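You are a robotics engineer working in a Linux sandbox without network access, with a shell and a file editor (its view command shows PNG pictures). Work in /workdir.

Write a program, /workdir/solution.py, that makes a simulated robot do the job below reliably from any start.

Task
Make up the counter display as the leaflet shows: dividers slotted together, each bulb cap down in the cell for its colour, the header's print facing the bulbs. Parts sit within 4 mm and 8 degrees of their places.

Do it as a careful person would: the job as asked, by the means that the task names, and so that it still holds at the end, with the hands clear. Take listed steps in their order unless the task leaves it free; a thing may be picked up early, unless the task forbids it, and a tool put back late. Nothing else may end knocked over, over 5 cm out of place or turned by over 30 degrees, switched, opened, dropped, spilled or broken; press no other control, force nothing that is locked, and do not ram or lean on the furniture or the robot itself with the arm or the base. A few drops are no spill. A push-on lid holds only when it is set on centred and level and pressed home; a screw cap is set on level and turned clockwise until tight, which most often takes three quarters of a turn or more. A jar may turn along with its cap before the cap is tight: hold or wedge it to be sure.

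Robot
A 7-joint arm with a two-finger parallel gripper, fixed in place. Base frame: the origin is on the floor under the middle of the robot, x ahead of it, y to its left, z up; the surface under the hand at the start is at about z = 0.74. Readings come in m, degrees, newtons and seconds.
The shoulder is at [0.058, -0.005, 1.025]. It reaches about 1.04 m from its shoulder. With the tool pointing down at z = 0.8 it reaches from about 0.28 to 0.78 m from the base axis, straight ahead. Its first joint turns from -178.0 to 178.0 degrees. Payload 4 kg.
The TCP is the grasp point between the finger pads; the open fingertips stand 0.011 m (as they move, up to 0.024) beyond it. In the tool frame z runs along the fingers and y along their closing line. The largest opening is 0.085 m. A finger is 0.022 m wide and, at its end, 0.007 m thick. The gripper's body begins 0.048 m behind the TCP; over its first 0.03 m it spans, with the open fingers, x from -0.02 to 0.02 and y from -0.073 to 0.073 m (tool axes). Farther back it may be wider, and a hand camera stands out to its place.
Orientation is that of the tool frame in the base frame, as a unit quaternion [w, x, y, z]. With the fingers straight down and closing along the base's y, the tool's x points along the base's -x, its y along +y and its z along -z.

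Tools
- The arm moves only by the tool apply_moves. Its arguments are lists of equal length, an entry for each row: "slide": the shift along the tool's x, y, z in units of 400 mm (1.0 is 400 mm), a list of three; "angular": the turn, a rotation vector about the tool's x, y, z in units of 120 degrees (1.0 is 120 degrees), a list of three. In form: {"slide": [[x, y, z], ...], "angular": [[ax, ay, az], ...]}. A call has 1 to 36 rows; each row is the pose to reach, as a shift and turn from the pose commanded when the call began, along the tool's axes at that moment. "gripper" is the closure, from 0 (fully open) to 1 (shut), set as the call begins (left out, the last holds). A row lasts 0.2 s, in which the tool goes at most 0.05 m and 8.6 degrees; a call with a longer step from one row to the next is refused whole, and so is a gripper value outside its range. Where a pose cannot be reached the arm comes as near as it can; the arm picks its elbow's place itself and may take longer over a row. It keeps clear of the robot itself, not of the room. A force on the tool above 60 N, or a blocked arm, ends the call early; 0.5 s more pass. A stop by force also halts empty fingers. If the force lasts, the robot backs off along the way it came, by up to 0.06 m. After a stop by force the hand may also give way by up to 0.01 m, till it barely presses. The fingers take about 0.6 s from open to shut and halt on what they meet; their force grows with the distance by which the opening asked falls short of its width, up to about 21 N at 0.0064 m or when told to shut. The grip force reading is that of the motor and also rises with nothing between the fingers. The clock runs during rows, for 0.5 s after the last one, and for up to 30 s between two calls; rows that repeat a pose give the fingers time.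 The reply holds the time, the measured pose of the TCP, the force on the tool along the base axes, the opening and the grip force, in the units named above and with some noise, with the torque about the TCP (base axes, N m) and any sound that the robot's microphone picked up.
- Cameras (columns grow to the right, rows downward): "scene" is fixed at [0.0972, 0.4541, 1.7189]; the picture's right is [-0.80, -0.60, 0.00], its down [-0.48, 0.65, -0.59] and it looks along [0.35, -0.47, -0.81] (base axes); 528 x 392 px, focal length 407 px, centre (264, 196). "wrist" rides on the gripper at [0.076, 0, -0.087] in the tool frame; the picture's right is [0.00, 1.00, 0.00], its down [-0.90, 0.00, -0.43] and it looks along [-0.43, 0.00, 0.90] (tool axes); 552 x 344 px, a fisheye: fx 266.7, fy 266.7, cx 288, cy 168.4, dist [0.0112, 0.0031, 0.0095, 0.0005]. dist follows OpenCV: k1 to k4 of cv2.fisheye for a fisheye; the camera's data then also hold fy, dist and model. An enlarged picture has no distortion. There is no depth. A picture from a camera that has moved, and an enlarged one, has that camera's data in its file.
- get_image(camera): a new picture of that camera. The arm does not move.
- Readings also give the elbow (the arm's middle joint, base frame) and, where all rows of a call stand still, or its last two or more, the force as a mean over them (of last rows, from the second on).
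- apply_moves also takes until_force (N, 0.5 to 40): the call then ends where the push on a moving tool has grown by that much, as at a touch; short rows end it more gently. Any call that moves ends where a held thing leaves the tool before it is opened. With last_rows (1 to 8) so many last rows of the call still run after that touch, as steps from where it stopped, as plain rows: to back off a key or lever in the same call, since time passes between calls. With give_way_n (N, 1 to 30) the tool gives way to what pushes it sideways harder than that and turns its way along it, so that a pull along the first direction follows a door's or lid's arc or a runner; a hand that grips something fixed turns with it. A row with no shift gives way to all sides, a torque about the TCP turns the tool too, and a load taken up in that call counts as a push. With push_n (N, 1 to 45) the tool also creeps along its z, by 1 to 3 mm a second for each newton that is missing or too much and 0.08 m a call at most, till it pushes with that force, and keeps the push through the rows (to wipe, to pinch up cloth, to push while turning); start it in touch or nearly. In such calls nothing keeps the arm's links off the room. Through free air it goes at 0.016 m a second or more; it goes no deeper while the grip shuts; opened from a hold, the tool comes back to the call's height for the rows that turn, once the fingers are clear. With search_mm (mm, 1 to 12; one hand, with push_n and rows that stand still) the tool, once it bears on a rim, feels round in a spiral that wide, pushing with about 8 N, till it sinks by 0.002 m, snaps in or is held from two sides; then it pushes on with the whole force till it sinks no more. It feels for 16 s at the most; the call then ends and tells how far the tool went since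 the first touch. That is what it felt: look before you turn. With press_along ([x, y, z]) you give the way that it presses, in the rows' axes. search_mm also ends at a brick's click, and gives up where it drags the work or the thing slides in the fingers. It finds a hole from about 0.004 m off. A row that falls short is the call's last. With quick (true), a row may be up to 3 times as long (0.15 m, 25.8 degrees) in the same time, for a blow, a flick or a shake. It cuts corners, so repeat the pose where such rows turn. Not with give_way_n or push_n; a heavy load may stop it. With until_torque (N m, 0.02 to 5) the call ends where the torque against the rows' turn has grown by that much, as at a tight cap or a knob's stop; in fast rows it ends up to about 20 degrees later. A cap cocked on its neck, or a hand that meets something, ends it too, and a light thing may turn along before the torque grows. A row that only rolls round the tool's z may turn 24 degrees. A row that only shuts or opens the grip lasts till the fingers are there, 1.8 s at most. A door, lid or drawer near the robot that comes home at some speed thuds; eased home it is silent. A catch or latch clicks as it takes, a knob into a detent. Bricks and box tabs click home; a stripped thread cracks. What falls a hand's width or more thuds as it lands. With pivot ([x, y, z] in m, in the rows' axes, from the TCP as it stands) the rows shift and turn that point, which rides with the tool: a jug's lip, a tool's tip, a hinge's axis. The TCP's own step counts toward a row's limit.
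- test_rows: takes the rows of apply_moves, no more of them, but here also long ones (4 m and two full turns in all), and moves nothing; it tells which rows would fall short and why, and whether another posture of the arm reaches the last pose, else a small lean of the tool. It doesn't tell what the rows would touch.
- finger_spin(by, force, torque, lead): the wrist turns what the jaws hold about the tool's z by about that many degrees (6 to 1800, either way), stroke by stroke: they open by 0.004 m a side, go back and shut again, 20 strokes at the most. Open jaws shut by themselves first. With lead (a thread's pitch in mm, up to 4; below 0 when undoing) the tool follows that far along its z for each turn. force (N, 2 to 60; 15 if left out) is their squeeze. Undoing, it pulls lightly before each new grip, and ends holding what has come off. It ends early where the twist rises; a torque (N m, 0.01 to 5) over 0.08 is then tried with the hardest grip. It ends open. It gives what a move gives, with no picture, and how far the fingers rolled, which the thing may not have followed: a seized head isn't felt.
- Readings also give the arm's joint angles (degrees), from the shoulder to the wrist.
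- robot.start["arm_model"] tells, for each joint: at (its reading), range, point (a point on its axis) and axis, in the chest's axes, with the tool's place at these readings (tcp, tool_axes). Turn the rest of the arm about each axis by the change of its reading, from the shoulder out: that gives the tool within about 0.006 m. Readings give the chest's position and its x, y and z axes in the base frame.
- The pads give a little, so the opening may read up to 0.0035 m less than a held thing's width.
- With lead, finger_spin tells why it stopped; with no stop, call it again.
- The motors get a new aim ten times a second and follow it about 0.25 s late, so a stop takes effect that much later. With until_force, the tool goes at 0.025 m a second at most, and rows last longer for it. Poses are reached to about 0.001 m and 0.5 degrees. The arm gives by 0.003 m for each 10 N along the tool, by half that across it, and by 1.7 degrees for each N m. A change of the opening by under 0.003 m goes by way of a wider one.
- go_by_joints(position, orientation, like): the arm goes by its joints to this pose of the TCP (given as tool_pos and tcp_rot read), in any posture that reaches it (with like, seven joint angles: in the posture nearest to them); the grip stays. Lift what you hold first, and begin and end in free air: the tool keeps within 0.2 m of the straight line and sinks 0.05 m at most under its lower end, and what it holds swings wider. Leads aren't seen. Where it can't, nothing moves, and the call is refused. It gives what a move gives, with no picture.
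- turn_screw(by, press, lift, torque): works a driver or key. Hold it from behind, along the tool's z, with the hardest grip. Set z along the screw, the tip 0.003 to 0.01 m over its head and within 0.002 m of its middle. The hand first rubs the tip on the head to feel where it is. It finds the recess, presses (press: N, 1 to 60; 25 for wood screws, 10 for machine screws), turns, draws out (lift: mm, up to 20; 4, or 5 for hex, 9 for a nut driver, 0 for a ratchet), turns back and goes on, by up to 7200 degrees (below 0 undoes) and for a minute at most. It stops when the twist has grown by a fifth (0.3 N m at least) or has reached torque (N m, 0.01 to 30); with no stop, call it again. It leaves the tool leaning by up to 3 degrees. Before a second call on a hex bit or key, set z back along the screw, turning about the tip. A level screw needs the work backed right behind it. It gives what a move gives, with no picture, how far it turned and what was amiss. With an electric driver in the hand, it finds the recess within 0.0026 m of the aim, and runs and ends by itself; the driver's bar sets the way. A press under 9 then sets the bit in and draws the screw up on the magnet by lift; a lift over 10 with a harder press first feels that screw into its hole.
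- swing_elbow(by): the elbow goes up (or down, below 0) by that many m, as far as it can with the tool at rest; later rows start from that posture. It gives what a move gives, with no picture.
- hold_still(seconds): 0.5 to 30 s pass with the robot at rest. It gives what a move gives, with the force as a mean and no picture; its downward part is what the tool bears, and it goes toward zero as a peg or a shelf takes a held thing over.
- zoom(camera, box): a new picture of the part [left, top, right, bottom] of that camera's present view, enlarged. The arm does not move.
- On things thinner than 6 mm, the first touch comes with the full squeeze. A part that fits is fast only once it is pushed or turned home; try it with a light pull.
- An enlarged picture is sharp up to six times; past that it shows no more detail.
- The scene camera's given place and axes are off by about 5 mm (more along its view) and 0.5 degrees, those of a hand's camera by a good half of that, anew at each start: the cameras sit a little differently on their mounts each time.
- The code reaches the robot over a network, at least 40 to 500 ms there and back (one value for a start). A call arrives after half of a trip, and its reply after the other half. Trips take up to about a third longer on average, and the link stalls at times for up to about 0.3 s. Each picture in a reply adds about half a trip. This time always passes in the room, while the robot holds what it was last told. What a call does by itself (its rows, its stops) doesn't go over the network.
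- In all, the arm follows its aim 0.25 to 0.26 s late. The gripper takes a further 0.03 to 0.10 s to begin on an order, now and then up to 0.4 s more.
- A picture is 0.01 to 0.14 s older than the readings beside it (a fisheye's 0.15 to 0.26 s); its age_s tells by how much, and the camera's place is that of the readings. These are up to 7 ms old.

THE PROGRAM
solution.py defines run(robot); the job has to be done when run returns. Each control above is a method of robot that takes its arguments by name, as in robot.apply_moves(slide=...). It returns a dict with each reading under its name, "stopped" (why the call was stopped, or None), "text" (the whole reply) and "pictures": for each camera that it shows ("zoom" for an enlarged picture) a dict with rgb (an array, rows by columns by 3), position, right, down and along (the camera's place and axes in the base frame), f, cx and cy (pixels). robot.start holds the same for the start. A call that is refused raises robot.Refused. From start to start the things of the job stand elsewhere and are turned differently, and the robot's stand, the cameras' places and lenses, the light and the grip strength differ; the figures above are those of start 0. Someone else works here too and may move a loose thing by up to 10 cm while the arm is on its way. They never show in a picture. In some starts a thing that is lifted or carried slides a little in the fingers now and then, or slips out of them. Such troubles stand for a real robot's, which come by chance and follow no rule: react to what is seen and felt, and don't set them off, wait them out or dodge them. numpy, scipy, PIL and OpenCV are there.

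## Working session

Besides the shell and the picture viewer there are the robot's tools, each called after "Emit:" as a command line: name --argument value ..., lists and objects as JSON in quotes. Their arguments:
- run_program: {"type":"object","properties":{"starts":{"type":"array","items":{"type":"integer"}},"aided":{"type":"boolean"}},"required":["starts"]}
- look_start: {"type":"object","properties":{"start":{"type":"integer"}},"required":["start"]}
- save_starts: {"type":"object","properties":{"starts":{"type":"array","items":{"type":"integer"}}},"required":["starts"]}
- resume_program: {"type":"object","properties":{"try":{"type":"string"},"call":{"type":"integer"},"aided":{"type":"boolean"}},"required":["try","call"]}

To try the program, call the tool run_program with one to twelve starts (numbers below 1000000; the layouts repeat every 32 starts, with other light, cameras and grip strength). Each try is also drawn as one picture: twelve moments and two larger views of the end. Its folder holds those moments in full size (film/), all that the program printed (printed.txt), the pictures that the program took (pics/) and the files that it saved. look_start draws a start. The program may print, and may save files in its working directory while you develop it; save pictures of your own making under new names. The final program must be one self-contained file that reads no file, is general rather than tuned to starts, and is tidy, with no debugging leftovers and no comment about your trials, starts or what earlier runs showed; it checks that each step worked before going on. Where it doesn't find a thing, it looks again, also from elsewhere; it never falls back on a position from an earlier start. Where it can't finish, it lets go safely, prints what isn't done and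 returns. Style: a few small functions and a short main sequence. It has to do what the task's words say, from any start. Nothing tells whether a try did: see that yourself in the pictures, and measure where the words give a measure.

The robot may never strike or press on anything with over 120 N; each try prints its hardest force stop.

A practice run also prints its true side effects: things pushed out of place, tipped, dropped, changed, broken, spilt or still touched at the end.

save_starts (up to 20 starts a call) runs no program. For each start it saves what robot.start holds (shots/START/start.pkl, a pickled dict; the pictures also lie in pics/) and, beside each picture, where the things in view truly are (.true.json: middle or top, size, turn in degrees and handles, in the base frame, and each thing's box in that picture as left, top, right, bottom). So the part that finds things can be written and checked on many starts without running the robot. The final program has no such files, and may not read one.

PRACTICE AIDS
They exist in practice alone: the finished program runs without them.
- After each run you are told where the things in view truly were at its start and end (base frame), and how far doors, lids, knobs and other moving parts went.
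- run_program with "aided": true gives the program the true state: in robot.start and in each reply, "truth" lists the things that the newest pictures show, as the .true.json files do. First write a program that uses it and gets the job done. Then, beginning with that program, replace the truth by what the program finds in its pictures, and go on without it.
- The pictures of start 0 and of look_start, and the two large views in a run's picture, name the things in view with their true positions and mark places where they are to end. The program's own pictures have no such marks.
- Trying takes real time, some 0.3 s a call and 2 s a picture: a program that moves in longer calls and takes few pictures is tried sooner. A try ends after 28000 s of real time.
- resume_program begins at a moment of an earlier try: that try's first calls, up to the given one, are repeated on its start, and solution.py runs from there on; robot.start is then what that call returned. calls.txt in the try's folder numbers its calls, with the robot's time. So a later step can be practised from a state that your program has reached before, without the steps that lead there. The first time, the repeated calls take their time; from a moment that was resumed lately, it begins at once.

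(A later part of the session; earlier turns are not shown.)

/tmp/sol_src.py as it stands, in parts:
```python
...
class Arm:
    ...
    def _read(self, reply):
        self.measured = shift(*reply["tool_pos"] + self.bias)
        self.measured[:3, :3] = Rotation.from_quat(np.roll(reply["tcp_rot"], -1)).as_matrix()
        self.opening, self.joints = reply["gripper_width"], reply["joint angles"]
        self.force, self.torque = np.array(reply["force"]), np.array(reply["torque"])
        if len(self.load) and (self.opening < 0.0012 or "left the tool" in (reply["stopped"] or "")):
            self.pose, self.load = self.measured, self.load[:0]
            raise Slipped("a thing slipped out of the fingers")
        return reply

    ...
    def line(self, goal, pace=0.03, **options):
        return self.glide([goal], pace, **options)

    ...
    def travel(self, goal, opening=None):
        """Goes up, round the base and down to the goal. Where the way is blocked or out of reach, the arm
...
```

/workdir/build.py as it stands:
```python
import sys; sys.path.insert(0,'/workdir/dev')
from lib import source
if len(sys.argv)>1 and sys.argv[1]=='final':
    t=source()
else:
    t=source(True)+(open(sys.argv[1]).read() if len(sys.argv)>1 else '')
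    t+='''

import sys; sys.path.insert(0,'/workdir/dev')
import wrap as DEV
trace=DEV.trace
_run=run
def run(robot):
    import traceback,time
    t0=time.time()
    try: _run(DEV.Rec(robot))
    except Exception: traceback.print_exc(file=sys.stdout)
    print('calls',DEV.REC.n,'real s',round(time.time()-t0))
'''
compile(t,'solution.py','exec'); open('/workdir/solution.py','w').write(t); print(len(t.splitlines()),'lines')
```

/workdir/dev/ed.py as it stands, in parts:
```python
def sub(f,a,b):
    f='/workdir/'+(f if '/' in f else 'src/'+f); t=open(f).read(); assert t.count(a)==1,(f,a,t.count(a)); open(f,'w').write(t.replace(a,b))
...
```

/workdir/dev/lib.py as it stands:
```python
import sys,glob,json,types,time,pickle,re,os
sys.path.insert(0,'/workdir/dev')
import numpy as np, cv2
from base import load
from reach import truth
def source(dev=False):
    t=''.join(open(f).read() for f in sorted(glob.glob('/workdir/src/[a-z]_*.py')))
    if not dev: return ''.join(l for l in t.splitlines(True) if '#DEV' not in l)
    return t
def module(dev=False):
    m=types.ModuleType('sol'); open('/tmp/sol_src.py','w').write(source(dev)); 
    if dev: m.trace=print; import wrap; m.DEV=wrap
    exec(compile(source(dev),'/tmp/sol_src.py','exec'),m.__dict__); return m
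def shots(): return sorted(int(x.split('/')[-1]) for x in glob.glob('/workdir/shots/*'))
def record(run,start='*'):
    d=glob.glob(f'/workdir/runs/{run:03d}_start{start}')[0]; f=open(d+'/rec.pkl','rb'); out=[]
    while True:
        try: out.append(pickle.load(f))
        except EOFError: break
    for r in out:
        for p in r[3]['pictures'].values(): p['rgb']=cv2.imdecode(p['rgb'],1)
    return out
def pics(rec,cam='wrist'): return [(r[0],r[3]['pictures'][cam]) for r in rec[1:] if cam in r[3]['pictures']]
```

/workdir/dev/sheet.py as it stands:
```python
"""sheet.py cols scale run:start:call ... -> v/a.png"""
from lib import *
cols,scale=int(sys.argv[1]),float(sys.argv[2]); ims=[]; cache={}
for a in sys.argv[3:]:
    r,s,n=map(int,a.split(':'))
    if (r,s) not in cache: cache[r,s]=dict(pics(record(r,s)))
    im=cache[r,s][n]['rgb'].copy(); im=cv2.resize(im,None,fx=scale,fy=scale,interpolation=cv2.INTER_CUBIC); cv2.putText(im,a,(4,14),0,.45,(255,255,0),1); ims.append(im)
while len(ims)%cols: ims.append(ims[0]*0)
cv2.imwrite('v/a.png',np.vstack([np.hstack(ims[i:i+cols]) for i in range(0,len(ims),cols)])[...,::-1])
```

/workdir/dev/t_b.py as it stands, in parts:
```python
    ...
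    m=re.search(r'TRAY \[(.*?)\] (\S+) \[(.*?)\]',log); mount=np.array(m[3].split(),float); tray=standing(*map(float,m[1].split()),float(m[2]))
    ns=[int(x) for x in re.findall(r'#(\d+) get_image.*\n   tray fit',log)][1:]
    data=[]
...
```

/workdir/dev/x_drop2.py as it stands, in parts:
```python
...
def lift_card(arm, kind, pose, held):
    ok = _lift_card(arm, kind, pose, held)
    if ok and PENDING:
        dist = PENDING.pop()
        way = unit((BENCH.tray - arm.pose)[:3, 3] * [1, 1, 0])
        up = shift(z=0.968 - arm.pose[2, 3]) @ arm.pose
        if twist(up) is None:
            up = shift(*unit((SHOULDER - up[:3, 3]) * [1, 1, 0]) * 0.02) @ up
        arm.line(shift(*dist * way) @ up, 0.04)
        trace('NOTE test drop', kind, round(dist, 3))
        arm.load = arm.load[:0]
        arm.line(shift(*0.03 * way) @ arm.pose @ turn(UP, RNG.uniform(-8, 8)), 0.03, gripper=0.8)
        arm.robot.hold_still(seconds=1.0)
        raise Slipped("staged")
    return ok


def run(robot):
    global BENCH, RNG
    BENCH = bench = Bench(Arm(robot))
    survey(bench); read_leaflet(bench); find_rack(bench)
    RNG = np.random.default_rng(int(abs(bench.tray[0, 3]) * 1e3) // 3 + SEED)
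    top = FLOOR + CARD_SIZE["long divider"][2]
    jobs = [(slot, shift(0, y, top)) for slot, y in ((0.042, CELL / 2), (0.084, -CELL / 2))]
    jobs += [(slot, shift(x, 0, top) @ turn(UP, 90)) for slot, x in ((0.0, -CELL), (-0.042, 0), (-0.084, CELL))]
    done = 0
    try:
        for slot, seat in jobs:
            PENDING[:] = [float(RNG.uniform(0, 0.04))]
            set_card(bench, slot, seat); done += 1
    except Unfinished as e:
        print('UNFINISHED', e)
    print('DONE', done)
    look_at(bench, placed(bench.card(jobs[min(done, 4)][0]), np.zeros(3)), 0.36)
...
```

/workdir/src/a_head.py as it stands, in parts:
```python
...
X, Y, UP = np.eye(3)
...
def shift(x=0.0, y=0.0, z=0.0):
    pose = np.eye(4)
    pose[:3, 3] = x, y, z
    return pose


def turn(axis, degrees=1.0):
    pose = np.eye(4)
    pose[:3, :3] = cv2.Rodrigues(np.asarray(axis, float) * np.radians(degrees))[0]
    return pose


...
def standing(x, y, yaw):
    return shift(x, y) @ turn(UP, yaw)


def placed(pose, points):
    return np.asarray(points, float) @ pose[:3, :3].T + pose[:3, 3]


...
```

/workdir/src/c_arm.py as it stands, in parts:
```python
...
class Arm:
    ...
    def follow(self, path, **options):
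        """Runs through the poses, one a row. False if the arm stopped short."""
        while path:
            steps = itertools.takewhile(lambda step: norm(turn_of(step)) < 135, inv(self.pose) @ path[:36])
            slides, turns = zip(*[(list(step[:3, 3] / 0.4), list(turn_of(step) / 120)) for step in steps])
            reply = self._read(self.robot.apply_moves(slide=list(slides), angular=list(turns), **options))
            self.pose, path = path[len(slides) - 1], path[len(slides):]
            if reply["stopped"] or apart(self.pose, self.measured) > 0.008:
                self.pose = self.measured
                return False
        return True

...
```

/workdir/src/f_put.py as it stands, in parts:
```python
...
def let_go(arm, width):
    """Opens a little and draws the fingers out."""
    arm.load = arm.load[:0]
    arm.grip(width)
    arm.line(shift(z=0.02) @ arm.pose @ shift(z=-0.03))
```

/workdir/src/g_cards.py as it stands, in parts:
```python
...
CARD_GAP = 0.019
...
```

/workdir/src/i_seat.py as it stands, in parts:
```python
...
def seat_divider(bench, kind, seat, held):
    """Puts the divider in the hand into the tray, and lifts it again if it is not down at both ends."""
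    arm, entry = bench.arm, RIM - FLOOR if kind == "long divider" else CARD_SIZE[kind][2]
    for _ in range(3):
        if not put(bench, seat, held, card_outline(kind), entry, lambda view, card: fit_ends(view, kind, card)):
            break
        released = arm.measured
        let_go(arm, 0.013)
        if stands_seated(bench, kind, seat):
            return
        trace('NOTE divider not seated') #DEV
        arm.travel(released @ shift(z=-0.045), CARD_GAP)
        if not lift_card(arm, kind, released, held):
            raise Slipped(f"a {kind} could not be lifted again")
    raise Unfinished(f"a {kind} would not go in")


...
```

```bash
cd /workdir && sed -n '/test drop/,$p' runs/057_start1025/log.txt | grep -v "GRIP" | sed -E 's/ T=\[[^]]*\]//; s/ j=\[[^]]*\]//; s/apply_moves/mv/; s/get_image.*/img/; s/np.float(32|64)//g' | cut -c1-170 | head -42; echo ======; awk '/test drop/{c++} c>=2' runs/057_start1030/log.txt | grep -v "^  #\|GRIP" | sed -E 's/np.float(32|64)//g' | cut -c1-190 | head -70
```

```text
NOTE test drop long divider 0.02
  #24 mv {'gripper': 0.8, 'rows': 4} t=56.0 p=[0.7241, -0.0929, 0.9673] F=[-0.4, -0.2, -0.1] w=0.017 g=0.0  heard: thud
  #25 hold_still {'seconds': 1.0} t=57.8 p=[0.7241, -0.0931, 0.9674] F=[-0.4, 0.2, -0.2] w=0.017 g=0.0  
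NOTE card slipped
  #26 mv {'gripper': 0.776, 'rows': 1} t=59.3 p=[0.7241, -0.0932, 0.9674] F=[0.2, 0.2, 0.4] w=0.0195 g=0.0  
  #27 mv {'rows': 5} t=61.1 p=[0.7218, -0.0916, 1.0163] F=[0.2, 0.3, 0.3] w=0.0195 g=0.0  
  #28 mv {'rows': 15} t=65.0 p=[0.6931, -0.0847, 1.0186] F=[-0.6, -0.2, -0.2] w=0.0195 g=0.0  
  #29 img
   stray 0.18742546 [ 0.7697 -0.0349  0.742 ]
  #30 mv {'rows': 6} t=69.4 p=[0.7669, -0.0203, 1.0156] F=[-0.2, -0.9, 0.6] w=0.0195 g=0.0  
  #31 img
   stray 0.20000769 [ 0.7599 -0.045   0.742 ]
  #32 mv {'rows': 9} t=74.2 p=[0.575, -0.1851, 1.0282] F=[-0.1, -0.5, 0.4] w=0.0195 g=0.0  
  #33 img
   stray 0.05170951 [ 0.7212 -0.1029  0.79  ]
  #34 mv {'rows': 10} t=79.2 p=[0.7745, -0.0087, 0.9567] F=[0.1, -0.1, -0.7] w=0.0195 g=0.0  
  #35 img
   rack [0.49, 0.41, 0.14, 0.12] 0.002
  #36 mv {'gripper': 0.776, 'rows': 16} t=84.1 p=[0.7837, -0.07, 0.8335] F=[0.2, -0.8, -0.3] w=0.0195 g=0.1  
  #37 img
   card fit [0. 0.] 0 30
  #38 mv {'rows': 18} t=89.0 p=[0.7333, -0.0603, 1.0151] F=[-0.5, -0.4, -0.1] w=0.0195 g=0.1  
  #39 img
   stray 0.15737985 [ 0.762  -0.0426  0.742 ]
  #40 mv {'rows': 18} t=95.9 p=[0.7438, -0.0689, 1.0174] F=[0.0, -0.4, -0.3] w=0.0195 g=0.0  
  #41 mv {'rows': 9} t=98.4 p=[0.7478, -0.072, 1.0185] F=[0.6, 0.6, 0.2] w=0.0195 g=0.1  
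  #42 img
   stray 0.36918357 [ 0.862  -0.0566  0.742 ]
  #43 mv {'rows': 8} t=103.0 p=[0.5873, -0.1982, 1.0266] F=[-0.8, 0.6, 0.3] w=0.0195 g=0.0  
  #44 img
   stray 0.22075441 [ 0.7212 -0.1129  0.79  ]
  #45 mv {'rows': 18} t=109.8 p=[0.5777, -0.187, 1.0274] F=[-0.1, -0.6, -0.2] w=0.0195 g=0.0  
  #46 mv {'rows': 9} t=112.5 p=[0.5752, -0.1836, 1.0285] F=[-1.3, -0.1, -0.7] w=0.0195 g=0.1  
  #47 img
   stray 0.06291314 [ 0.7212 -0.1029  0.79  ]
  #48 mv {'rows': 10} t=117.5 p=[0.7708, -0.0137, 0.956] F=[0.9, 0.2, -0.1] w=0.0195 g=0.2  
  #49 img
   rack [0.49, 0.41, 0.14, 0.11] 2.5747348353864783e-18
  #50 mv {'gripper': 0.776, 'rows': 17} t=122.6 p=[0.7843, -0.0702, 0.8318] F=[-0.2, -0.2, 0.1] w=0.0195 g=0.2  
  #51 img
   card fit [0. 0.] 0 30
  #52 mv {'rows': 18} t=127.5 p=[0.7357, -0.0602, 1.016] F=[-0.8, 0.2, 0.1] w=0.0195 g=0.0  
======
NOTE test drop long divider 0.029
NOTE card slipped
   stray 0.14172027 [0.0181 0.6255 0.742 ]
   stray 0.18064061 [0.2457 0.5369 0.742 ]
   stray 0.14432754 [0.1747 0.617  0.742 ]
   rack [0.51, 0.42, 0.21, 0.15] 0.006324555320336764
   card fit [0. 0.] 0 15
   stray 0.14803801 [0.0184 0.6256 0.742 ]
   stray 0.37398496 [0.1404 0.6976 0.742 ]
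   stray 0.24846509 [0.2927 0.5019 0.758 ]
   stray 0.18497233 [0.2567 0.5279 0.742 ]
   stray 0.14768976 [0.1827 0.607  0.742 ]
   stray 0.32418936 [0.3047 0.499  0.742 ]
   rack [0.26, 0.26, 0.2, 0.11] 0.05280151512977638
   rack [0.47, 0.39, 0.23, 0.09] 0.004472135954999583
   card fit [-0.0067  1.0885] 8 15
   stray 0.15427 [0.0164 0.6286 0.742 ]
   stray 0.32080337 [0.1424 0.6966 0.742 ]
   stray 0.26146007 [0.2937 0.5019 0.758 ]
   stray 0.18961681 [0.2517 0.5319 0.742 ]
   stray 0.14394158 [0.1287 0.367  0.774 ]
   stray 0.33206493 [0.3047 0.497  0.742 ]
   rack [0.26, 0.26, 0.2, 0.11] 0.04833218389437832
   rack [0.51, 0.43, 0.22, 0.11] 0.0020000000000000018
   card fit [-0.0058  1.1057] 9 15
   end -1 True -45.0 -0.22914207 -0.22463107109069824
   TRUE card err mm [40.6 -8.3 20. ] yaw -2.3 tilt 6
   tray fit [-0.0006  0.0003  0.0286] [15.  2. 18. 24. 94.] [18.  2. 18. 24. 95.]
   end -1 False -37.0 0.2972756 -0.03433214873075485
   held [0.036 0.    0.   ] tray [-0.0006  0.0003]
   short of seat -0.0032198826324535412
   tray fit [ 0.     -0.0004 -0.1191] [18. 22. 10.  0. 89.] [18. 22. 11.  0. 90.]
   card fit [0.005  2.3054] 22 27
   seated ends [-0.1 10.1]
NOTE divider not seated
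   tray fit [ 0.0001 -0.0004 -0.0381] [15.  2. 18. 24. 93.] [16.  2. 18. 24. 94.]
   end -1 False -35.7 0.2923801 -0.035183582454919815
   held [ 0.0347 -0.     -0.    ] tray [ 0.0001 -0.0004]
   short of seat -0.0032841876866980257
   tray fit [-0.0003 -0.0003 -0.0788] [17. 22. 10.  0. 89.] [17. 22. 11.  0. 92.]
   card fit [0.0054 1.9537] 23 27
   seated ends [1.1 9.7]
NOTE divider not seated
   tray fit [-0.      0.0002  0.0158] [15.  2. 18. 24. 94.] [16.  2. 18. 24. 94.]
   end -1 False -35.7 0.2790227 -0.026530424132943153
   held [ 0.0347 -0.     -0.    ] tray [-0.      0.0002]
   short of seat -0.003416991748452336
   tray fit [-0.0001 -0.0003  0.0754] [14. 22. 11.  0. 94.] [ 15.  22.  11.   0. 102.]
   card fit [0.0033 2.6545] 28 28
   seated ends [-2.6  9.2]
NOTE divider not seated
```

```bash
cd /workdir && awk '/test drop/{c++} c>=2' runs/057_start1030/log.txt | grep -n "get_image" | sed -E 's/ get_image.*//' | tr -d '\n' | cut -c1-600; echo; python - <<'E'
import sys; sys.path.insert(0,'dev')
from lib import *
for s,ns in ((1025,(29,42)),(1030,None)):
    rec=record(57,s); last=None
    for r in rec:
        T=[(t['centre'],t['yaw'],t['tilt']) for t in r[3].get('truth',[]) or [] if t['name']=='long divider']
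        if T and T!=last and r[0]<140 and r[1]=='get_image' and (s==1025 or r[0]>60): print(s,r[0],T); last=T
E
```

```text
8:  #8111:  #8314:  #8517:  #8721:  #8924:  #9128:  #9431:  #9635:  #9938:  #10142:  #10445:  #10649:  #10953:  #11156:  #11360:  #11663:  #11867:  #12170:  #12374:  #12677:  #12881:  #13185:  #13393:  #138105:  #146115:  #152125:  #158135:  #164145:  #170155:  #176

1025 2 [([0.819, -0.028, 0.761], -126.0, 0), ([0.853, -0.052, 0.761], -126.0, 0)]
1025 29 [([0.783, -0.037, 0.776], -126.0, 8), ([0.853, -0.052, 0.761], -126.0, 0)]
1030 66 [([0.29, 0.502, 0.775], 133.0, 0), ([0.115, 0.724, 0.761], -54.0, 0)]
1030 81 [([0.29, 0.502, 0.775], 133.0, 0), ([0.132, 0.684, 0.781], -55.0, 6)]
1030 138 [([0.29, 0.502, 0.775], 133.0, 0), ([0.275, 0.429, 0.854], -47.0, 2)]
```

```bash
cd /workdir && python dev/sheet.py 3 0.85 57:1025:31 57:1025:35 57:1025:42 57:1030:81 57:1030:89 57:1030:96 57:1030:133 57:1030:138 57:1030:146
```

```text
(no output)
```

View /workdir/v/a.png

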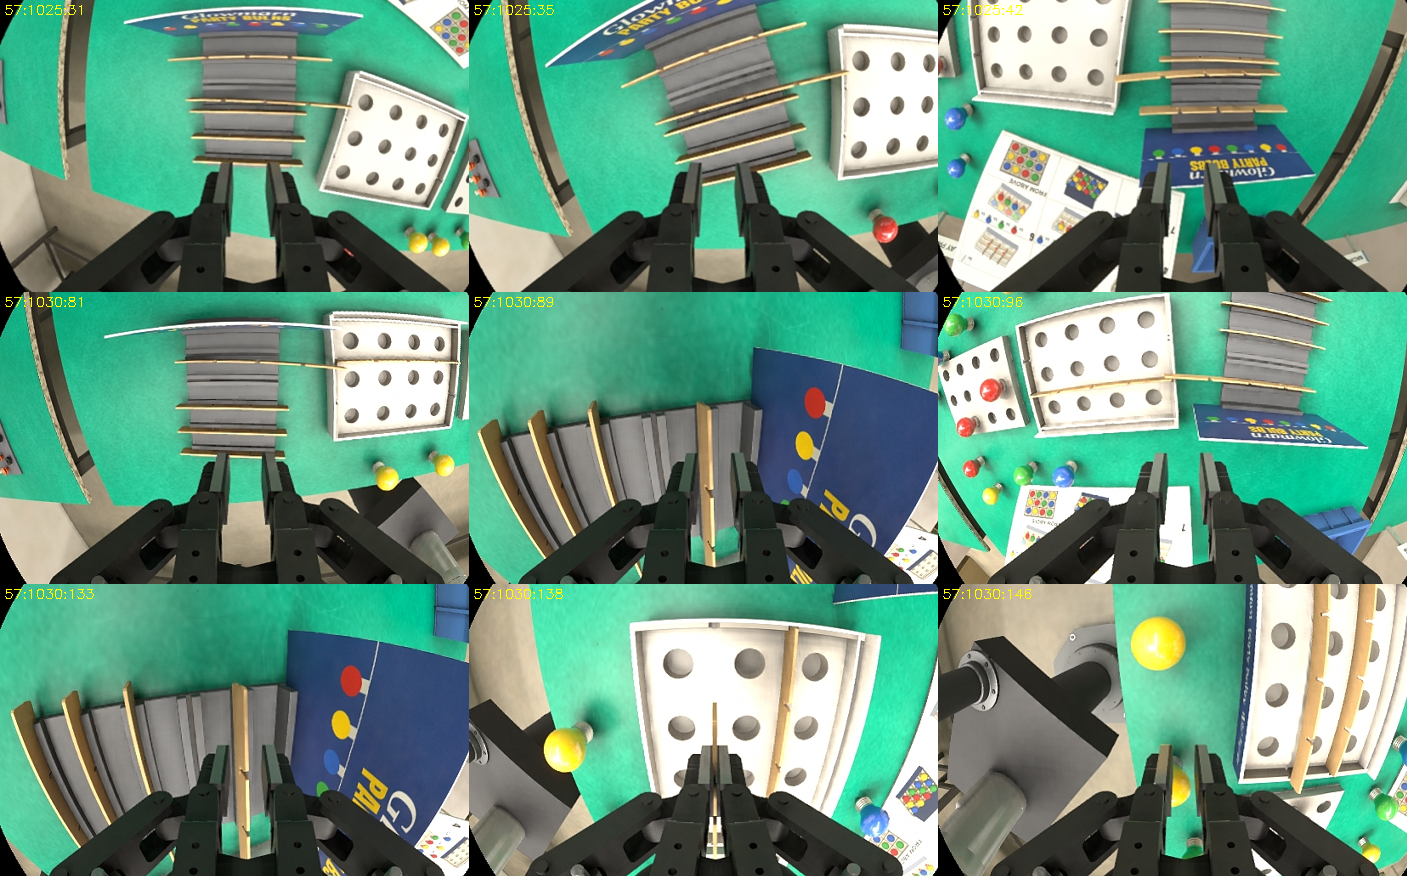

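```bash
cd /workdir && python - <<'E'
import sys; sys.path.insert(0,'dev')
from lib import *
m=module()
rec=record(57,1030); T=m.inv(m.standing(.271,.483,-47)@m.shift(0,-.0037))
for r in rec:
    if r[1]=='get_image' and r[0]>=133:
        print(r[0],[((m.placed(T,t['centre'])*1000).round(1).tolist(),t['tilt']) for t in r[3]['truth'] if t['name']=='long divider'][1:])
print('real slips')
for run,s in ((14,5),(20,20),(27,25),(27,27),(28,16),(33,38),(38,65),(42,126),(44,129),(44,133),(47,161),(48,145),(48,151),(49,164),(49,166),(57,1027)):
    rec=record(run,s); before={}
    i=next(i for i,r in enumerate(rec) if 'left the tool' in (r[3].get('stopped') or ''))
    old=[t for r in rec[:i] for t in r[3].get('truth') or [] if 'divider' in t['name']]
    new=[t for r in rec[i+1:i+14] if r[1]=='get_image' for t in r[3].get('truth') or [] if 'divider' in t['name']]
    moved=[t for t in new if all(np.linalg.norm(np.subtract(t['centre'],o['centre']))>0.0025 for o in old)]
    if moved:
        t=moved[0]; o=min([o for o in old if o['name']==t['name']],key=lambda o:np.linalg.norm(np.subtract(t['centre'],o['centre'])))
        print(run,s,t['name'],(np.subtract(t['centre'],o['centre'])@m.turn(m.UP,o['yaw'])[:3,:3]*1000).round(),'tilt',t['tilt'])
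    else: print(run,s,'back in place' if new else 'no truth')
E
```

```text
133 [([-241.8, 39.1, 781.0], 6)]
138 [([42.2, -30.2, 854.0], 2)]
146 [([4.7, -30.8, 784.0], 4)]
152 [([40.1, -29.6, 853.0], 4)]
158 [([6.2, -30.8, 784.0], 4)]
164 [([39.4, -31.7, 852.0], 4)]
170 [([5.5, -31.5, 784.0], 4)]
176 [([-156.2, -2.5, 1002.0], 10)]
real slips
14 5 no truth
20 20 no truth
27 25 short divider [-1. 16. -7.] tilt 112
27 27 back in place
28 16 long divider [-0. 13. -6.] tilt 118
33 38 short divider [-1. 17. -7.] tilt 112
38 65 short divider [ -1. -21. -12.] tilt 128
42 126 short divider [ 1. 17. -7.] tilt 112
44 129 short divider [ 7. 18. -7.] tilt 69
44 133 back in place
47 161 short divider [ -0. -16.  -7.] tilt 110
48 145 short divider [  1. -37. -20.] tilt 90
48 151 short divider [ 5. -1.  8.] tilt 0
49 164 short divider [-2. -2.  0.] tilt 6
49 166 short divider [ -2. -16.  -7.] tilt 112
57 1027 long divider [10. 13. -6.] tilt 117
```

```bash
cd /workdir && python - <<'E'
import sys; sys.path.insert(0,'dev')
from ed import sub,cut
sub('i_seat.py','''        released = arm.measured
        let_go(arm, 0.013)
''','''        let_go(arm, 0.013)
''')
sub('i_seat.py','''        arm.travel(released @ shift(z=-0.045), CARD_GAP)
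        if not lift_card(arm, kind, released, held):
''','''        pinch = bench.tray @ seat @ inv(held)
        arm.travel(pinch @ shift(z=-0.045), CARD_GAP)
        if not lift_card(arm, kind, pinch, held):
''')
E
python build.py dev/x_drop2.py
```

```text
1624 lines
```

Emit:
run_program --starts '[1030]' --aided true

```text
start 1030: the program ran to its end; ended at 554 s after 266 calls; force stops 0; side effects: none; picture: runs/058_start1030/film.png
truly, at the start (base frame, m): display tray middle [0.271, 0.482, 0.769], turned -47.0 degrees; long divider middle [0.081, 0.699, 0.761], turned -54.0 degrees; long divider middle [0.115, 0.724, 0.761], turned -54.0 degrees; short divider middle [-0.021, 0.625, 0.761], turned -54.0 degrees; short divider middle [0.013, 0.65, 0.761], turned -54.0 degrees; short divider middle [0.047, 0.674, 0.761], turned -54.0 degrees; header card middle [0.147, 0.747, 0.823], turned -54.0 degrees; yellow party bulb middle [0.226, 0.271, 0.776], turned -68.0 degrees; blue party bulb middle [0.466, 0.124, 0.776], turned 138.0 degrees; green party bulb middle [0.527, 0.05, 0.776], turned -175.0 degrees; red party bulb middle [0.546, 0.282, 0.78], turned 177.0 degrees; blue party bulb middle [0.481, 0.54, 0.776], turned -33.0 degrees; green party bulb middle [0.553, 0.46, 0.776], turned -106.0 degrees; red party bulb middle [0.415, 0.328, 0.78], turned -45.0 degrees; yellow party bulb middle [0.711, 0.39, 0.776], turned -151.0 degrees; green party bulb middle [0.359, 0.176, 0.776], turned -90.0 degrees
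truly, at the end (base frame, m): display tray middle [0.274, 0.484, 0.769], turned -48.0 degrees; long divider middle [0.294, 0.502, 0.775], turned -48.0 degrees; long divider middle [0.248, 0.46, 0.775], turned -48.0 degrees; short divider middle [0.312, 0.436, 0.775], turned -138.0 degrees; short divider middle [0.271, 0.481, 0.775], turned 42.0 degrees; short divider middle [0.229, 0.527, 0.775], turned -138.0 degrees; header card middle [0.148, 0.744, 0.823], turned -54.0 degrees; yellow party bulb middle [0.226, 0.271, 0.776], turned -68.0 degrees; blue party bulb middle [0.466, 0.124, 0.776], turned 138.0 degrees; green party bulb middle [0.527, 0.05, 0.776], turned -175.0 degrees; red party bulb middle [0.546, 0.282, 0.78], turned 177.0 degrees; blue party bulb middle [0.481, 0.54, 0.776], turned -33.0 degrees; green party bulb middle [0.553, 0.46, 0.776], turned -106.0 degrees; red party bulb middle [0.415, 0.328, 0.78], turned -45.0 degrees; yellow party bulb middle [0.711, 0.39, 0.776], turned -151.0 degrees; green party bulb middle [0.359, 0.176, 0.776], turned -90.0 degrees
Going after a long divider again: staged.
Going after a long divider again: staged.
Going after a short divider again: staged.
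Going after a short divider again: staged.
Going after a short divider again: a thing slipped out of the fingers.
DONE 5
calls 266 real s 393
```

```bash
cd /workdir && python - <<'E'
t=open('dev/x_drop2.py').read()
t=t.replace("arm.line(shift(*0.03 * way) @ arm.pose @ turn(UP, RNG.uniform(-8, 8)), 0.03, gripper=0.8)","arm.line(shift(*0.003 * way) @ arm.pose @ turn(UP, RNG.uniform(-3, 3)), 0.03, gripper=0.8)")
t=t.replace("RNG.uniform(0, 0.04)","RNG.uniform(0, 0.008)").replace("shift(z=0.968 - arm.pose[2, 3])","shift(z=RNG.choice([0.84, 0.968, 0.968]) - arm.pose[2, 3])").replace("shift(*dist * way) @ up","shift(*dist * way + RNG.uniform(-0.004, 0.004) * BENCH.rack[:3, 1]) @ up")
open('dev/x_drop3.py','w').write(t)
E
python build.py dev/x_drop3.py
```

```text
1624 lines
```

Emit:
run_program --starts '[1025,1029,1031,1032,1033,1034,1035,1006]' --aided true

```text
start 1025: the program ran to its end; ended at 315 s after 121 calls; force stops 0; side effects: none; picture: runs/059_start1025/film.png
truly, at the start (base frame, m): display tray middle [0.584, -0.193, 0.769], turned -137.0 degrees; long divider middle [0.819, -0.028, 0.761], turned -126.0 degrees; long divider middle [0.853, -0.052, 0.761], turned -126.0 degrees; short divider middle [0.716, 0.045, 0.761], turned -126.0 degrees; short divider middle [0.75, 0.021, 0.761], turned -126.0 degrees; short divider middle [0.784, -0.004, 0.761], turned -126.0 degrees; header card middle [0.885, -0.075, 0.823], turned -126.0 degrees; yellow party bulb middle [0.357, -0.594, 0.759], turned -121.0 degrees; blue party bulb middle [0.586, -0.585, 0.776], turned 75.0 degrees; green party bulb middle [0.228, -0.3, 0.776], turned 5.0 degrees; red party bulb middle [0.442, -0.388, 0.78], turned -135.0 degrees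; blue party bulb middle [0.538, -0.439, 0.776], turned -121.0 degrees; green party bulb middle [0.126, -0.406, 0.776], turned -52.0 degrees; red party bulb middle [0.406, -0.487, 0.776], turned -164.0 degrees; yellow party bulb middle [0.359, -0.16, 0.776], turned -160.0 degrees; green party bulb middle [0.158, -0.504, 0.776], turned 48.0 degrees
truly, at the end (base frame, m): display tray middle [0.584, -0.193, 0.769], turned -137.0 degrees; long divider middle [0.794, -0.027, 0.761], turned -125.0 degrees; long divider middle [0.853, -0.052, 0.761], turned -126.0 degrees; short divider middle [0.716, 0.045, 0.761], turned -126.0 degrees; short divider middle [0.75, 0.021, 0.761], turned -126.0 degrees; short divider middle [0.784, -0.004, 0.761], turned -126.0 degrees; header card middle [0.885, -0.075, 0.823], turned -126.0 degrees; blue party bulb middle [0.586, -0.585, 0.776], turned 75.0 degrees; green party bulb middle [0.228, -0.3, 0.776], turned 5.0 degrees; red party bulb middle [0.442, -0.388, 0.78], turned -135.0 degrees; blue party bulb middle [0.538, -0.439, 0.776], turned -121.0 degrees; green party bulb middle [0.126, -0.406, 0.776], turned -52.0 degrees; red party bulb middle [0.406, -0.487, 0.776], turned -164.0 degrees; yellow party bulb middle [0.359, -0.16, 0.776], turned -160.0 degrees; green party bulb middle [0.158, -0.504, 0.776], turned 48.0 degrees; red party bulb middle [0.47, -0.025, 0.776], turned -115.0 degrees
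Going after a long divider again: staged.
UNFINISHED a long divider could not be taken
DONE 0
calls 121 real s 259

start 1029: the program ran to its end; ended at 438 s after 220 calls; force stops 0; side effects: none; picture: runs/059_start1029/film.png
truly, at the start (base frame, m): display tray middle [0.461, 0.092, 0.769], turned -91.0 degrees; long divider middle [0.537, 0.397, 0.761], turned -87.0 degrees; long divider middle [0.579, 0.399, 0.761], turned -87.0 degrees; short divider middle [0.412, 0.39, 0.761], turned -87.0 degrees; short divider middle [0.454, 0.393, 0.761], turned -87.0 degrees; short divider middle [0.496, 0.395, 0.761], turned -87.0 degrees; header card middle [0.619, 0.401, 0.823], turned -87.0 degrees; yellow party bulb middle [0.745, -0.208, 0.776], turned 79.0 degrees; blue party bulb middle [0.324, -0.352, 0.776], turned 151.0 degrees; green party bulb middle [0.321, -0.251, 0.776], turned -60.0 degrees; red party bulb middle [0.642, 0.128, 0.776], turned 84.0 degrees; blue party bulb middle [0.475, -0.235, 0.78], turned -91.0 degrees; green party bulb middle [0.71, -0.313, 0.776], turned 20.0 degrees; red party bulb middle [0.371, -0.095, 0.776], turned 28.0 degrees; yellow party bulb middle [0.664, 0.0, 0.776], turned 142.0 degrees; green party bulb middle [0.627, -0.245, 0.776], turned 137.0 degrees
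truly, at the end (base frame, m): display tray middle [0.461, 0.091, 0.769], turned -91.0 degrees; long divider middle [0.488, 0.091, 0.775], turned -91.0 degrees; long divider middle [0.426, 0.092, 0.775], turned 89.0 degrees; short divider middle [0.456, 0.03, 0.775], turned -1.0 degrees; short divider middle [0.458, 0.091, 0.775], turned 179.0 degrees; short divider middle [0.458, 0.153, 0.775], turned 179.0 degrees; header card middle [0.616, 0.401, 0.823], turned -87.0 degrees; yellow party bulb middle [0.745, -0.208, 0.776], turned 79.0 degrees; green party bulb middle [0.321, -0.251, 0.776], turned -60.0 degrees; red party bulb middle [0.642, 0.128, 0.776], turned 84.0 degrees; blue party bulb middle [0.475, -0.235, 0.78], turned -91.0 degrees; green party bulb middle [0.71, -0.313, 0.776], turned 20.0 degrees; red party bulb middle [0.371, -0.095, 0.776], turned 28.0 degrees; yellow party bulb middle [0.664, 0.0, 0.776], turned 142.0 degrees; green party bulb middle [0.627, -0.245, 0.776], turned 137.0 degrees; red party bulb middle [0.294, 0.063, 0.776], turned 20.0 degrees
Going after a long divider again: staged.
Going after a long divider again: staged.
Going after a short divider again: staged.
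Going after a short divider again: staged.
Going after a short divider again: staged.
DONE 5
calls 220 real s 337

start 1031: the program ran to its end; ended at 438 s after 226 calls; force stops 0; side effects: none; picture: runs/059_start1031/film.png
truly, at the start (base frame, m): display tray middle [0.425, -0.065, 0.769], turned -89.0 degrees; long divider middle [0.525, 0.227, 0.761], turned -80.0 degrees; long divider middle [0.567, 0.234, 0.761], turned -80.0 degrees; short divider middle [0.401, 0.205, 0.761], turned -80.0 degrees; short divider middle [0.443, 0.213, 0.761], turned -80.0 degrees; short divider middle [0.484, 0.22, 0.761], turned -80.0 degrees; header card middle [0.606, 0.241, 0.823], turned -80.0 degrees; yellow party bulb middle [0.548, -0.519, 0.776], turned -36.0 degrees; blue party bulb middle [0.55, -0.403, 0.776], turned 61.0 degrees; green party bulb middle [0.617, -0.22, 0.776], turned -157.0 degrees; red party bulb middle [0.573, 0.016, 0.776], turned -111.0 degrees; blue party bulb middle [0.275, -0.359, 0.776], turned -64.0 degrees; green party bulb middle [0.441, -0.44, 0.78], turned -90.0 degrees; red party bulb middle [0.264, -0.224, 0.776], turned 136.0 degrees; yellow party bulb middle [0.44, -0.316, 0.78], turned -90.0 degrees; green party bulb middle [0.248, -0.134, 0.776], turned 45.0 degrees
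truly, at the end (base frame, m): display tray middle [0.425, -0.064, 0.769], turned -88.0 degrees; long divider middle [0.452, -0.064, 0.775], turned -88.0 degrees; long divider middle [0.39, -0.066, 0.775], turned 92.0 degrees; short divider middle [0.423, -0.127, 0.775], turned -178.0 degrees; short divider middle [0.421, -0.065, 0.775], turned -178.0 degrees; short divider middle [0.42, -0.003, 0.775], turned -178.0 degrees; header card middle [0.605, 0.241, 0.823], turned -79.0 degrees; yellow party bulb middle [0.548, -0.519, 0.776], turned -36.0 degrees; blue party bulb middle [0.55, -0.403, 0.776], turned 61.0 degrees; green party bulb middle [0.617, -0.22, 0.776], turned -157.0 degrees; red party bulb middle [0.573, 0.016, 0.776], turned -111.0 degrees; blue party bulb middle [0.275, -0.359, 0.776], turned -64.0 degrees; green party bulb middle [0.441, -0.44, 0.78], turned -90.0 degrees; red party bulb middle [0.264, -0.224, 0.776], turned 136.0 degrees; yellow party bulb middle [0.44, -0.316, 0.78], turned -90.0 degrees; green party bulb middle [0.248, -0.134, 0.776], turned 45.0 degrees
Going after a long divider again: staged.
Going after a long divider again: staged.
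Going after a short divider again: staged.
Going after a short divider again: staged.
Going after a short divider again: staged.
DONE 5
calls 226 real s 346

start 1032: the program ran to its end; ended at 183 s after 91 calls; force stops 0; side effects: none; picture: runs/059_start1032/film.png
truly, at the start (base frame, m): display tray middle [0.546, 0.126, 0.769], turned -85.0 degrees; long divider middle [0.51, 0.446, 0.761], turned -107.0 degrees; long divider middle [0.55, 0.434, 0.761], turned -107.0 degrees; short divider middle [0.389, 0.484, 0.761], turned -107.0 degrees; short divider middle [0.429, 0.471, 0.761], turned -107.0 degrees; short divider middle [0.469, 0.459, 0.761], turned -107.0 degrees; header card middle [0.587, 0.422, 0.823], turned -107.0 degrees; yellow party bulb middle [0.693, -0.361, 0.776], turned -152.0 degrees; blue party bulb middle [0.345, -0.284, 0.776], turned 8.0 degrees; green party bulb middle [0.775, -0.226, 0.776], turned 68.0 degrees; red party bulb middle [0.658, -0.063, 0.776], turned -10.0 degrees; blue party bulb middle [0.509, -0.413, 0.776], turned 179.0 degrees; green party bulb middle [0.374, -0.163, 0.776], turned 10.0 degrees; red party bulb middle [0.525, -0.112, 0.78], turned -90.0 degrees; yellow party bulb middle [0.378, -0.082, 0.776], turned -39.0 degrees; green party bulb middle [0.686, -0.156, 0.776], turned 32.0 degrees
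truly, at the end (base frame, m): display tray middle [0.546, 0.126, 0.769], turned -85.0 degrees; long divider middle [0.574, 0.129, 0.775], turned 95.0 degrees; long divider middle [0.569, 0.425, 0.754], turned -108.0 degrees; short divider middle [0.391, 0.483, 0.761], turned -108.0 degrees; short divider middle [0.431, 0.471, 0.761], turned -108.0 degrees; short divider middle [0.471, 0.458, 0.761], turned -108.0 degrees; header card middle [0.588, 0.42, 0.823], turned -108.0 degrees; yellow party bulb middle [0.693, -0.361, 0.776], turned -152.0 degrees; blue party bulb middle [0.345, -0.284, 0.776], turned 8.0 degrees; green party bulb middle [0.775, -0.226, 0.776], turned 68.0 degrees; red party bulb middle [0.658, -0.063, 0.776], turned -10.0 degrees; blue party bulb middle [0.509, -0.413, 0.776], turned 179.0 degrees; green party bulb middle [0.374, -0.163, 0.776], turned 10.0 degrees; red party bulb middle [0.525, -0.112, 0.78], turned -90.0 degrees; yellow party bulb middle [0.378, -0.082, 0.776], turned -39.0 degrees; green party bulb middle [0.686, -0.156, 0.776], turned 32.0 degrees
Going after a long divider again: staged.
Going after a long divider again: staged.
UNFINISHED a fallen long divider is out of reach
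DONE 1
calls 91 real s 162

start 1033: the program ran to its end; ended at 655 s after 291 calls; force stops 0; side effects: none; picture: runs/059_start1033/film.png
truly, at the start (base frame, m): display tray middle [0.381, 0.355, 0.769], turned -42.0 degrees; long divider middle [0.229, 0.643, 0.761], turned -46.0 degrees; long divider middle [0.259, 0.672, 0.761], turned -46.0 degrees; short divider middle [0.139, 0.555, 0.761], turned -46.0 degrees; short divider middle [0.169, 0.584, 0.761], turned -46.0 degrees; short divider middle [0.199, 0.613, 0.761], turned -46.0 degrees; header card middle [0.287, 0.7, 0.823], turned -46.0 degrees; yellow party bulb middle [0.651, 0.358, 0.776], turned -81.0 degrees; blue party bulb middle [0.555, -0.021, 0.776], turned -137.0 degrees; green party bulb middle [0.629, -0.099, 0.776], turned 12.0 degrees; red party bulb middle [0.671, -0.033, 0.776], turned 61.0 degrees; blue party bulb middle [0.609, 0.134, 0.78], turned -45.0 degrees; green party bulb middle [0.708, 0.192, 0.776], turned 122.0 degrees; red party bulb middle [0.357, 0.155, 0.776], turned -168.0 degrees; yellow party bulb middle [0.498, 0.496, 0.776], turned 98.0 degrees; green party bulb middle [0.736, 0.042, 0.776], turned 179.0 degrees
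truly, at the end (base frame, m): display tray middle [0.38, 0.354, 0.769], turned -42.0 degrees; long divider middle [0.399, 0.374, 0.775], turned -42.0 degrees; long divider middle [0.358, 0.328, 0.775], turned 138.0 degrees; short divider middle [0.425, 0.309, 0.775], turned -131.0 degrees; short divider middle [0.378, 0.351, 0.775], turned -132.0 degrees; short divider middle [0.332, 0.393, 0.775], turned -132.0 degrees; header card middle [0.287, 0.699, 0.823], turned -46.0 degrees; yellow party bulb middle [0.651, 0.358, 0.776], turned -81.0 degrees; blue party bulb middle [0.555, -0.021, 0.776], turned -137.0 degrees; green party bulb middle [0.629, -0.099, 0.776], turned 12.0 degrees; red party bulb middle [0.671, -0.033, 0.776], turned 61.0 degrees; blue party bulb middle [0.609, 0.134, 0.78], turned -45.0 degrees; green party bulb middle [0.708, 0.192, 0.776], turned 122.0 degrees; red party bulb middle [0.357, 0.155, 0.776], turned -168.0 degrees; yellow party bulb middle [0.498, 0.496, 0.776], turned 98.0 degrees; green party bulb middle [0.736, 0.042, 0.776], turned 179.0 degrees
Going after a long divider again: staged.
Going after a long divider again: staged.
Going after a short divider again: staged.
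Going after a short divider again: staged.
Going after a short divider again: staged.
DONE 5
calls 291 real s 437

start 1034: the program ran to its end; ended at 429 s after 215 calls; force stops 0; side effects: none; picture: runs/059_start1034/film.png
truly, at the start (base frame, m): display tray middle [0.257, 0.378, 0.769], turned -135.0 degrees; long divider middle [0.184, 0.661, 0.761], turned -40.0 degrees; long divider middle [0.211, 0.694, 0.761], turned -40.0 degrees; short divider middle [0.104, 0.564, 0.761], turned -40.0 degrees; short divider middle [0.131, 0.596, 0.761], turned -40.0 degrees; short divider middle [0.158, 0.629, 0.761], turned -40.0 degrees; header card middle [0.236, 0.724, 0.823], turned -40.0 degrees; yellow party bulb middle [0.542, 0.048, 0.776], turned 82.0 degrees; blue party bulb middle [0.779, 0.214, 0.776], turned -52.0 degrees; green party bulb middle [0.432, 0.069, 0.776], turned -150.0 degrees; red party bulb middle [0.493, 0.415, 0.776], turned -72.0 degrees; blue party bulb middle [0.709, -0.001, 0.776], turned -18.0 degrees; green party bulb middle [0.595, -0.057, 0.776], turned 67.0 degrees; red party bulb middle [0.381, 0.264, 0.776], turned 49.0 degrees; yellow party bulb middle [0.581, 0.37, 0.776], turned 176.0 degrees; green party bulb middle [0.674, 0.311, 0.776], turned 141.0 degrees
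truly, at the end (base frame, m): display tray middle [0.257, 0.378, 0.769], turned -135.0 degrees; long divider middle [0.277, 0.359, 0.775], turned -135.0 degrees; long divider middle [0.233, 0.403, 0.775], turned -135.0 degrees; short divider middle [0.211, 0.337, 0.775], turned -45.0 degrees; short divider middle [0.254, 0.381, 0.775], turned -45.0 degrees; short divider middle [0.299, 0.425, 0.775], turned -44.0 degrees; header card middle [0.236, 0.724, 0.823], turned -40.0 degrees; yellow party bulb middle [0.542, 0.048, 0.776], turned 82.0 degrees; blue party bulb middle [0.779, 0.214, 0.776], turned -52.0 degrees; green party bulb middle [0.432, 0.069, 0.776], turned -150.0 degrees; red party bulb middle [0.493, 0.415, 0.776], turned -72.0 degrees; blue party bulb middle [0.709, -0.001, 0.776], turned -18.0 degrees; green party bulb middle [0.595, -0.057, 0.776], turned 67.0 degrees; red party bulb middle [0.381, 0.264, 0.776], turned 49.0 degrees; yellow party bulb middle [0.581, 0.37, 0.776], turned 176.0 degrees; green party bulb middle [0.674, 0.311, 0.776], turned 141.0 degrees
Going after a long divider again: staged.
Going after a long divider again: staged.
Going after a short divider again: staged.
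Going after a short divider again: staged.
Going after a short divider again: staged.
DONE 5
calls 215 real s 325

start 1035: the program ran to its end; ended at 649 s after 277 calls; force stops 0; side effects: none; picture: runs/059_start1035/film.png
truly, at the start (base frame, m): display tray middle [0.497, -0.012, 0.769], turned -91.0 degrees; long divider middle [0.475, 0.305, 0.761], turned -91.0 degrees; long divider middle [0.517, 0.304, 0.761], turned -91.0 degrees; short divider middle [0.349, 0.307, 0.761], turned -91.0 degrees; short divider middle [0.391, 0.307, 0.761], turned -91.0 degrees; short divider middle [0.433, 0.306, 0.761], turned -91.0 degrees; header card middle [0.557, 0.304, 0.823], turned -91.0 degrees; yellow party bulb middle [0.678, -0.091, 0.776], turned 7.0 degrees; blue party bulb middle [0.658, -0.478, 0.776], turned -133.0 degrees; green party bulb middle [0.336, -0.322, 0.776], turned 159.0 degrees; red party bulb middle [0.688, -0.188, 0.776], turned 160.0 degrees; blue party bulb middle [0.259, -0.043, 0.776], turned -128.0 degrees; green party bulb middle [0.331, -0.14, 0.776], turned -59.0 degrees; red party bulb middle [0.681, 0.076, 0.776], turned 25.0 degrees; yellow party bulb middle [0.387, -0.484, 0.776], turned -114.0 degrees; green party bulb middle [0.544, -0.503, 0.776], turned 74.0 degrees
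truly, at the end (base frame, m): display tray middle [0.496, -0.006, 0.769], turned -91.0 degrees; long divider middle [0.524, -0.007, 0.775], turned -91.0 degrees; long divider middle [0.462, -0.006, 0.775], turned -91.0 degrees; short divider middle [0.491, -0.069, 0.775], turned 179.0 degrees; short divider middle [0.493, -0.006, 0.775], turned -1.0 degrees; short divider middle [0.494, 0.055, 0.775], turned -1.0 degrees; header card middle [0.561, 0.302, 0.823], turned -91.0 degrees; yellow party bulb middle [0.678, -0.091, 0.776], turned 7.0 degrees; blue party bulb middle [0.658, -0.478, 0.776], turned -133.0 degrees; green party bulb middle [0.336, -0.322, 0.776], turned 159.0 degrees; red party bulb middle [0.688, -0.188, 0.776], turned 160.0 degrees; blue party bulb middle [0.259, -0.043, 0.776], turned -128.0 degrees; green party bulb middle [0.331, -0.14, 0.776], turned -59.0 degrees; red party bulb middle [0.681, 0.076, 0.776], turned 25.0 degrees; yellow party bulb middle [0.387, -0.484, 0.776], turned -114.0 degrees; green party bulb middle [0.544, -0.503, 0.776], turned 74.0 degrees
Going after a long divider again: staged.
Going after a long divider again: staged.
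Going after a short divider again: staged.
Going after a short divider again: staged.
Going after a short divider again: staged.
DONE 5
calls 277 real s 438

start 1006: the program ran to its end; ended at 447 s after 167 calls; force stops 0; side effects: none; picture: runs/059_start1006/film.png
truly, at the start (base frame, m): display tray middle [0.382, 0.456, 0.769], turned 45.0 degrees; long divider middle [0.166, 0.707, 0.761], turned -24.0 degrees; long divider middle [0.183, 0.745, 0.761], turned -24.0 degrees; short divider middle [0.116, 0.591, 0.761], turned -24.0 degrees; short divider middle [0.133, 0.63, 0.761], turned -24.0 degrees; short divider middle [0.15, 0.668, 0.761], turned -24.0 degrees; header card middle [0.199, 0.781, 0.823], turned -24.0 degrees; yellow party bulb middle [0.598, 0.312, 0.776], turned 72.0 degrees; blue party bulb middle [0.732, 0.099, 0.776], turned 112.0 degrees; green party bulb middle [0.726, 0.32, 0.776], turned 100.0 degrees; red party bulb middle [0.665, -0.001, 0.776], turned -103.0 degrees; blue party bulb middle [0.573, 0.169, 0.78], turned -45.0 degrees; green party bulb middle [0.495, 0.058, 0.776], turned -51.0 degrees; red party bulb middle [0.158, 0.42, 0.776], turned -32.0 degrees; yellow party bulb middle [0.23, 0.295, 0.776], turned -20.0 degrees; green party bulb middle [0.406, 0.251, 0.776], turned -44.0 degrees
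truly, at the end (base frame, m): display tray middle [0.382, 0.456, 0.769], turned 45.0 degrees; long divider middle [0.164, 0.682, 0.761], turned -24.0 degrees; long divider middle [0.183, 0.744, 0.761], turned -24.0 degrees; short divider middle [0.115, 0.59, 0.761], turned -24.0 degrees; short divider middle [0.132, 0.629, 0.761], turned -24.0 degrees; short divider middle [0.149, 0.667, 0.761], turned -24.0 degrees; header card middle [0.199, 0.78, 0.823], turned -24.0 degrees; blue party bulb middle [0.732, 0.099, 0.776], turned 112.0 degrees; green party bulb middle [0.726, 0.32, 0.776], turned 100.0 degrees; green party bulb middle [0.495, 0.058, 0.776], turned -51.0 degrees; red party bulb middle [0.158, 0.42, 0.776], turned -32.0 degrees; yellow party bulb middle [0.23, 0.295, 0.776], turned -20.0 degrees; green party bulb middle [0.406, 0.251, 0.776], turned -44.0 degrees; yellow party bulb middle [0.413, 0.081, 0.776], turned -36.0 degrees; blue party bulb middle [0.3, 0.261, 0.776], turned -48.0 degrees; divider stand middle [0.158, 0.686, 0.755], turned -24.0 degrees
Going after a long divider again: staged.
UNFINISHED a long divider could not be taken
DONE 0
calls 167 real s 342
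```

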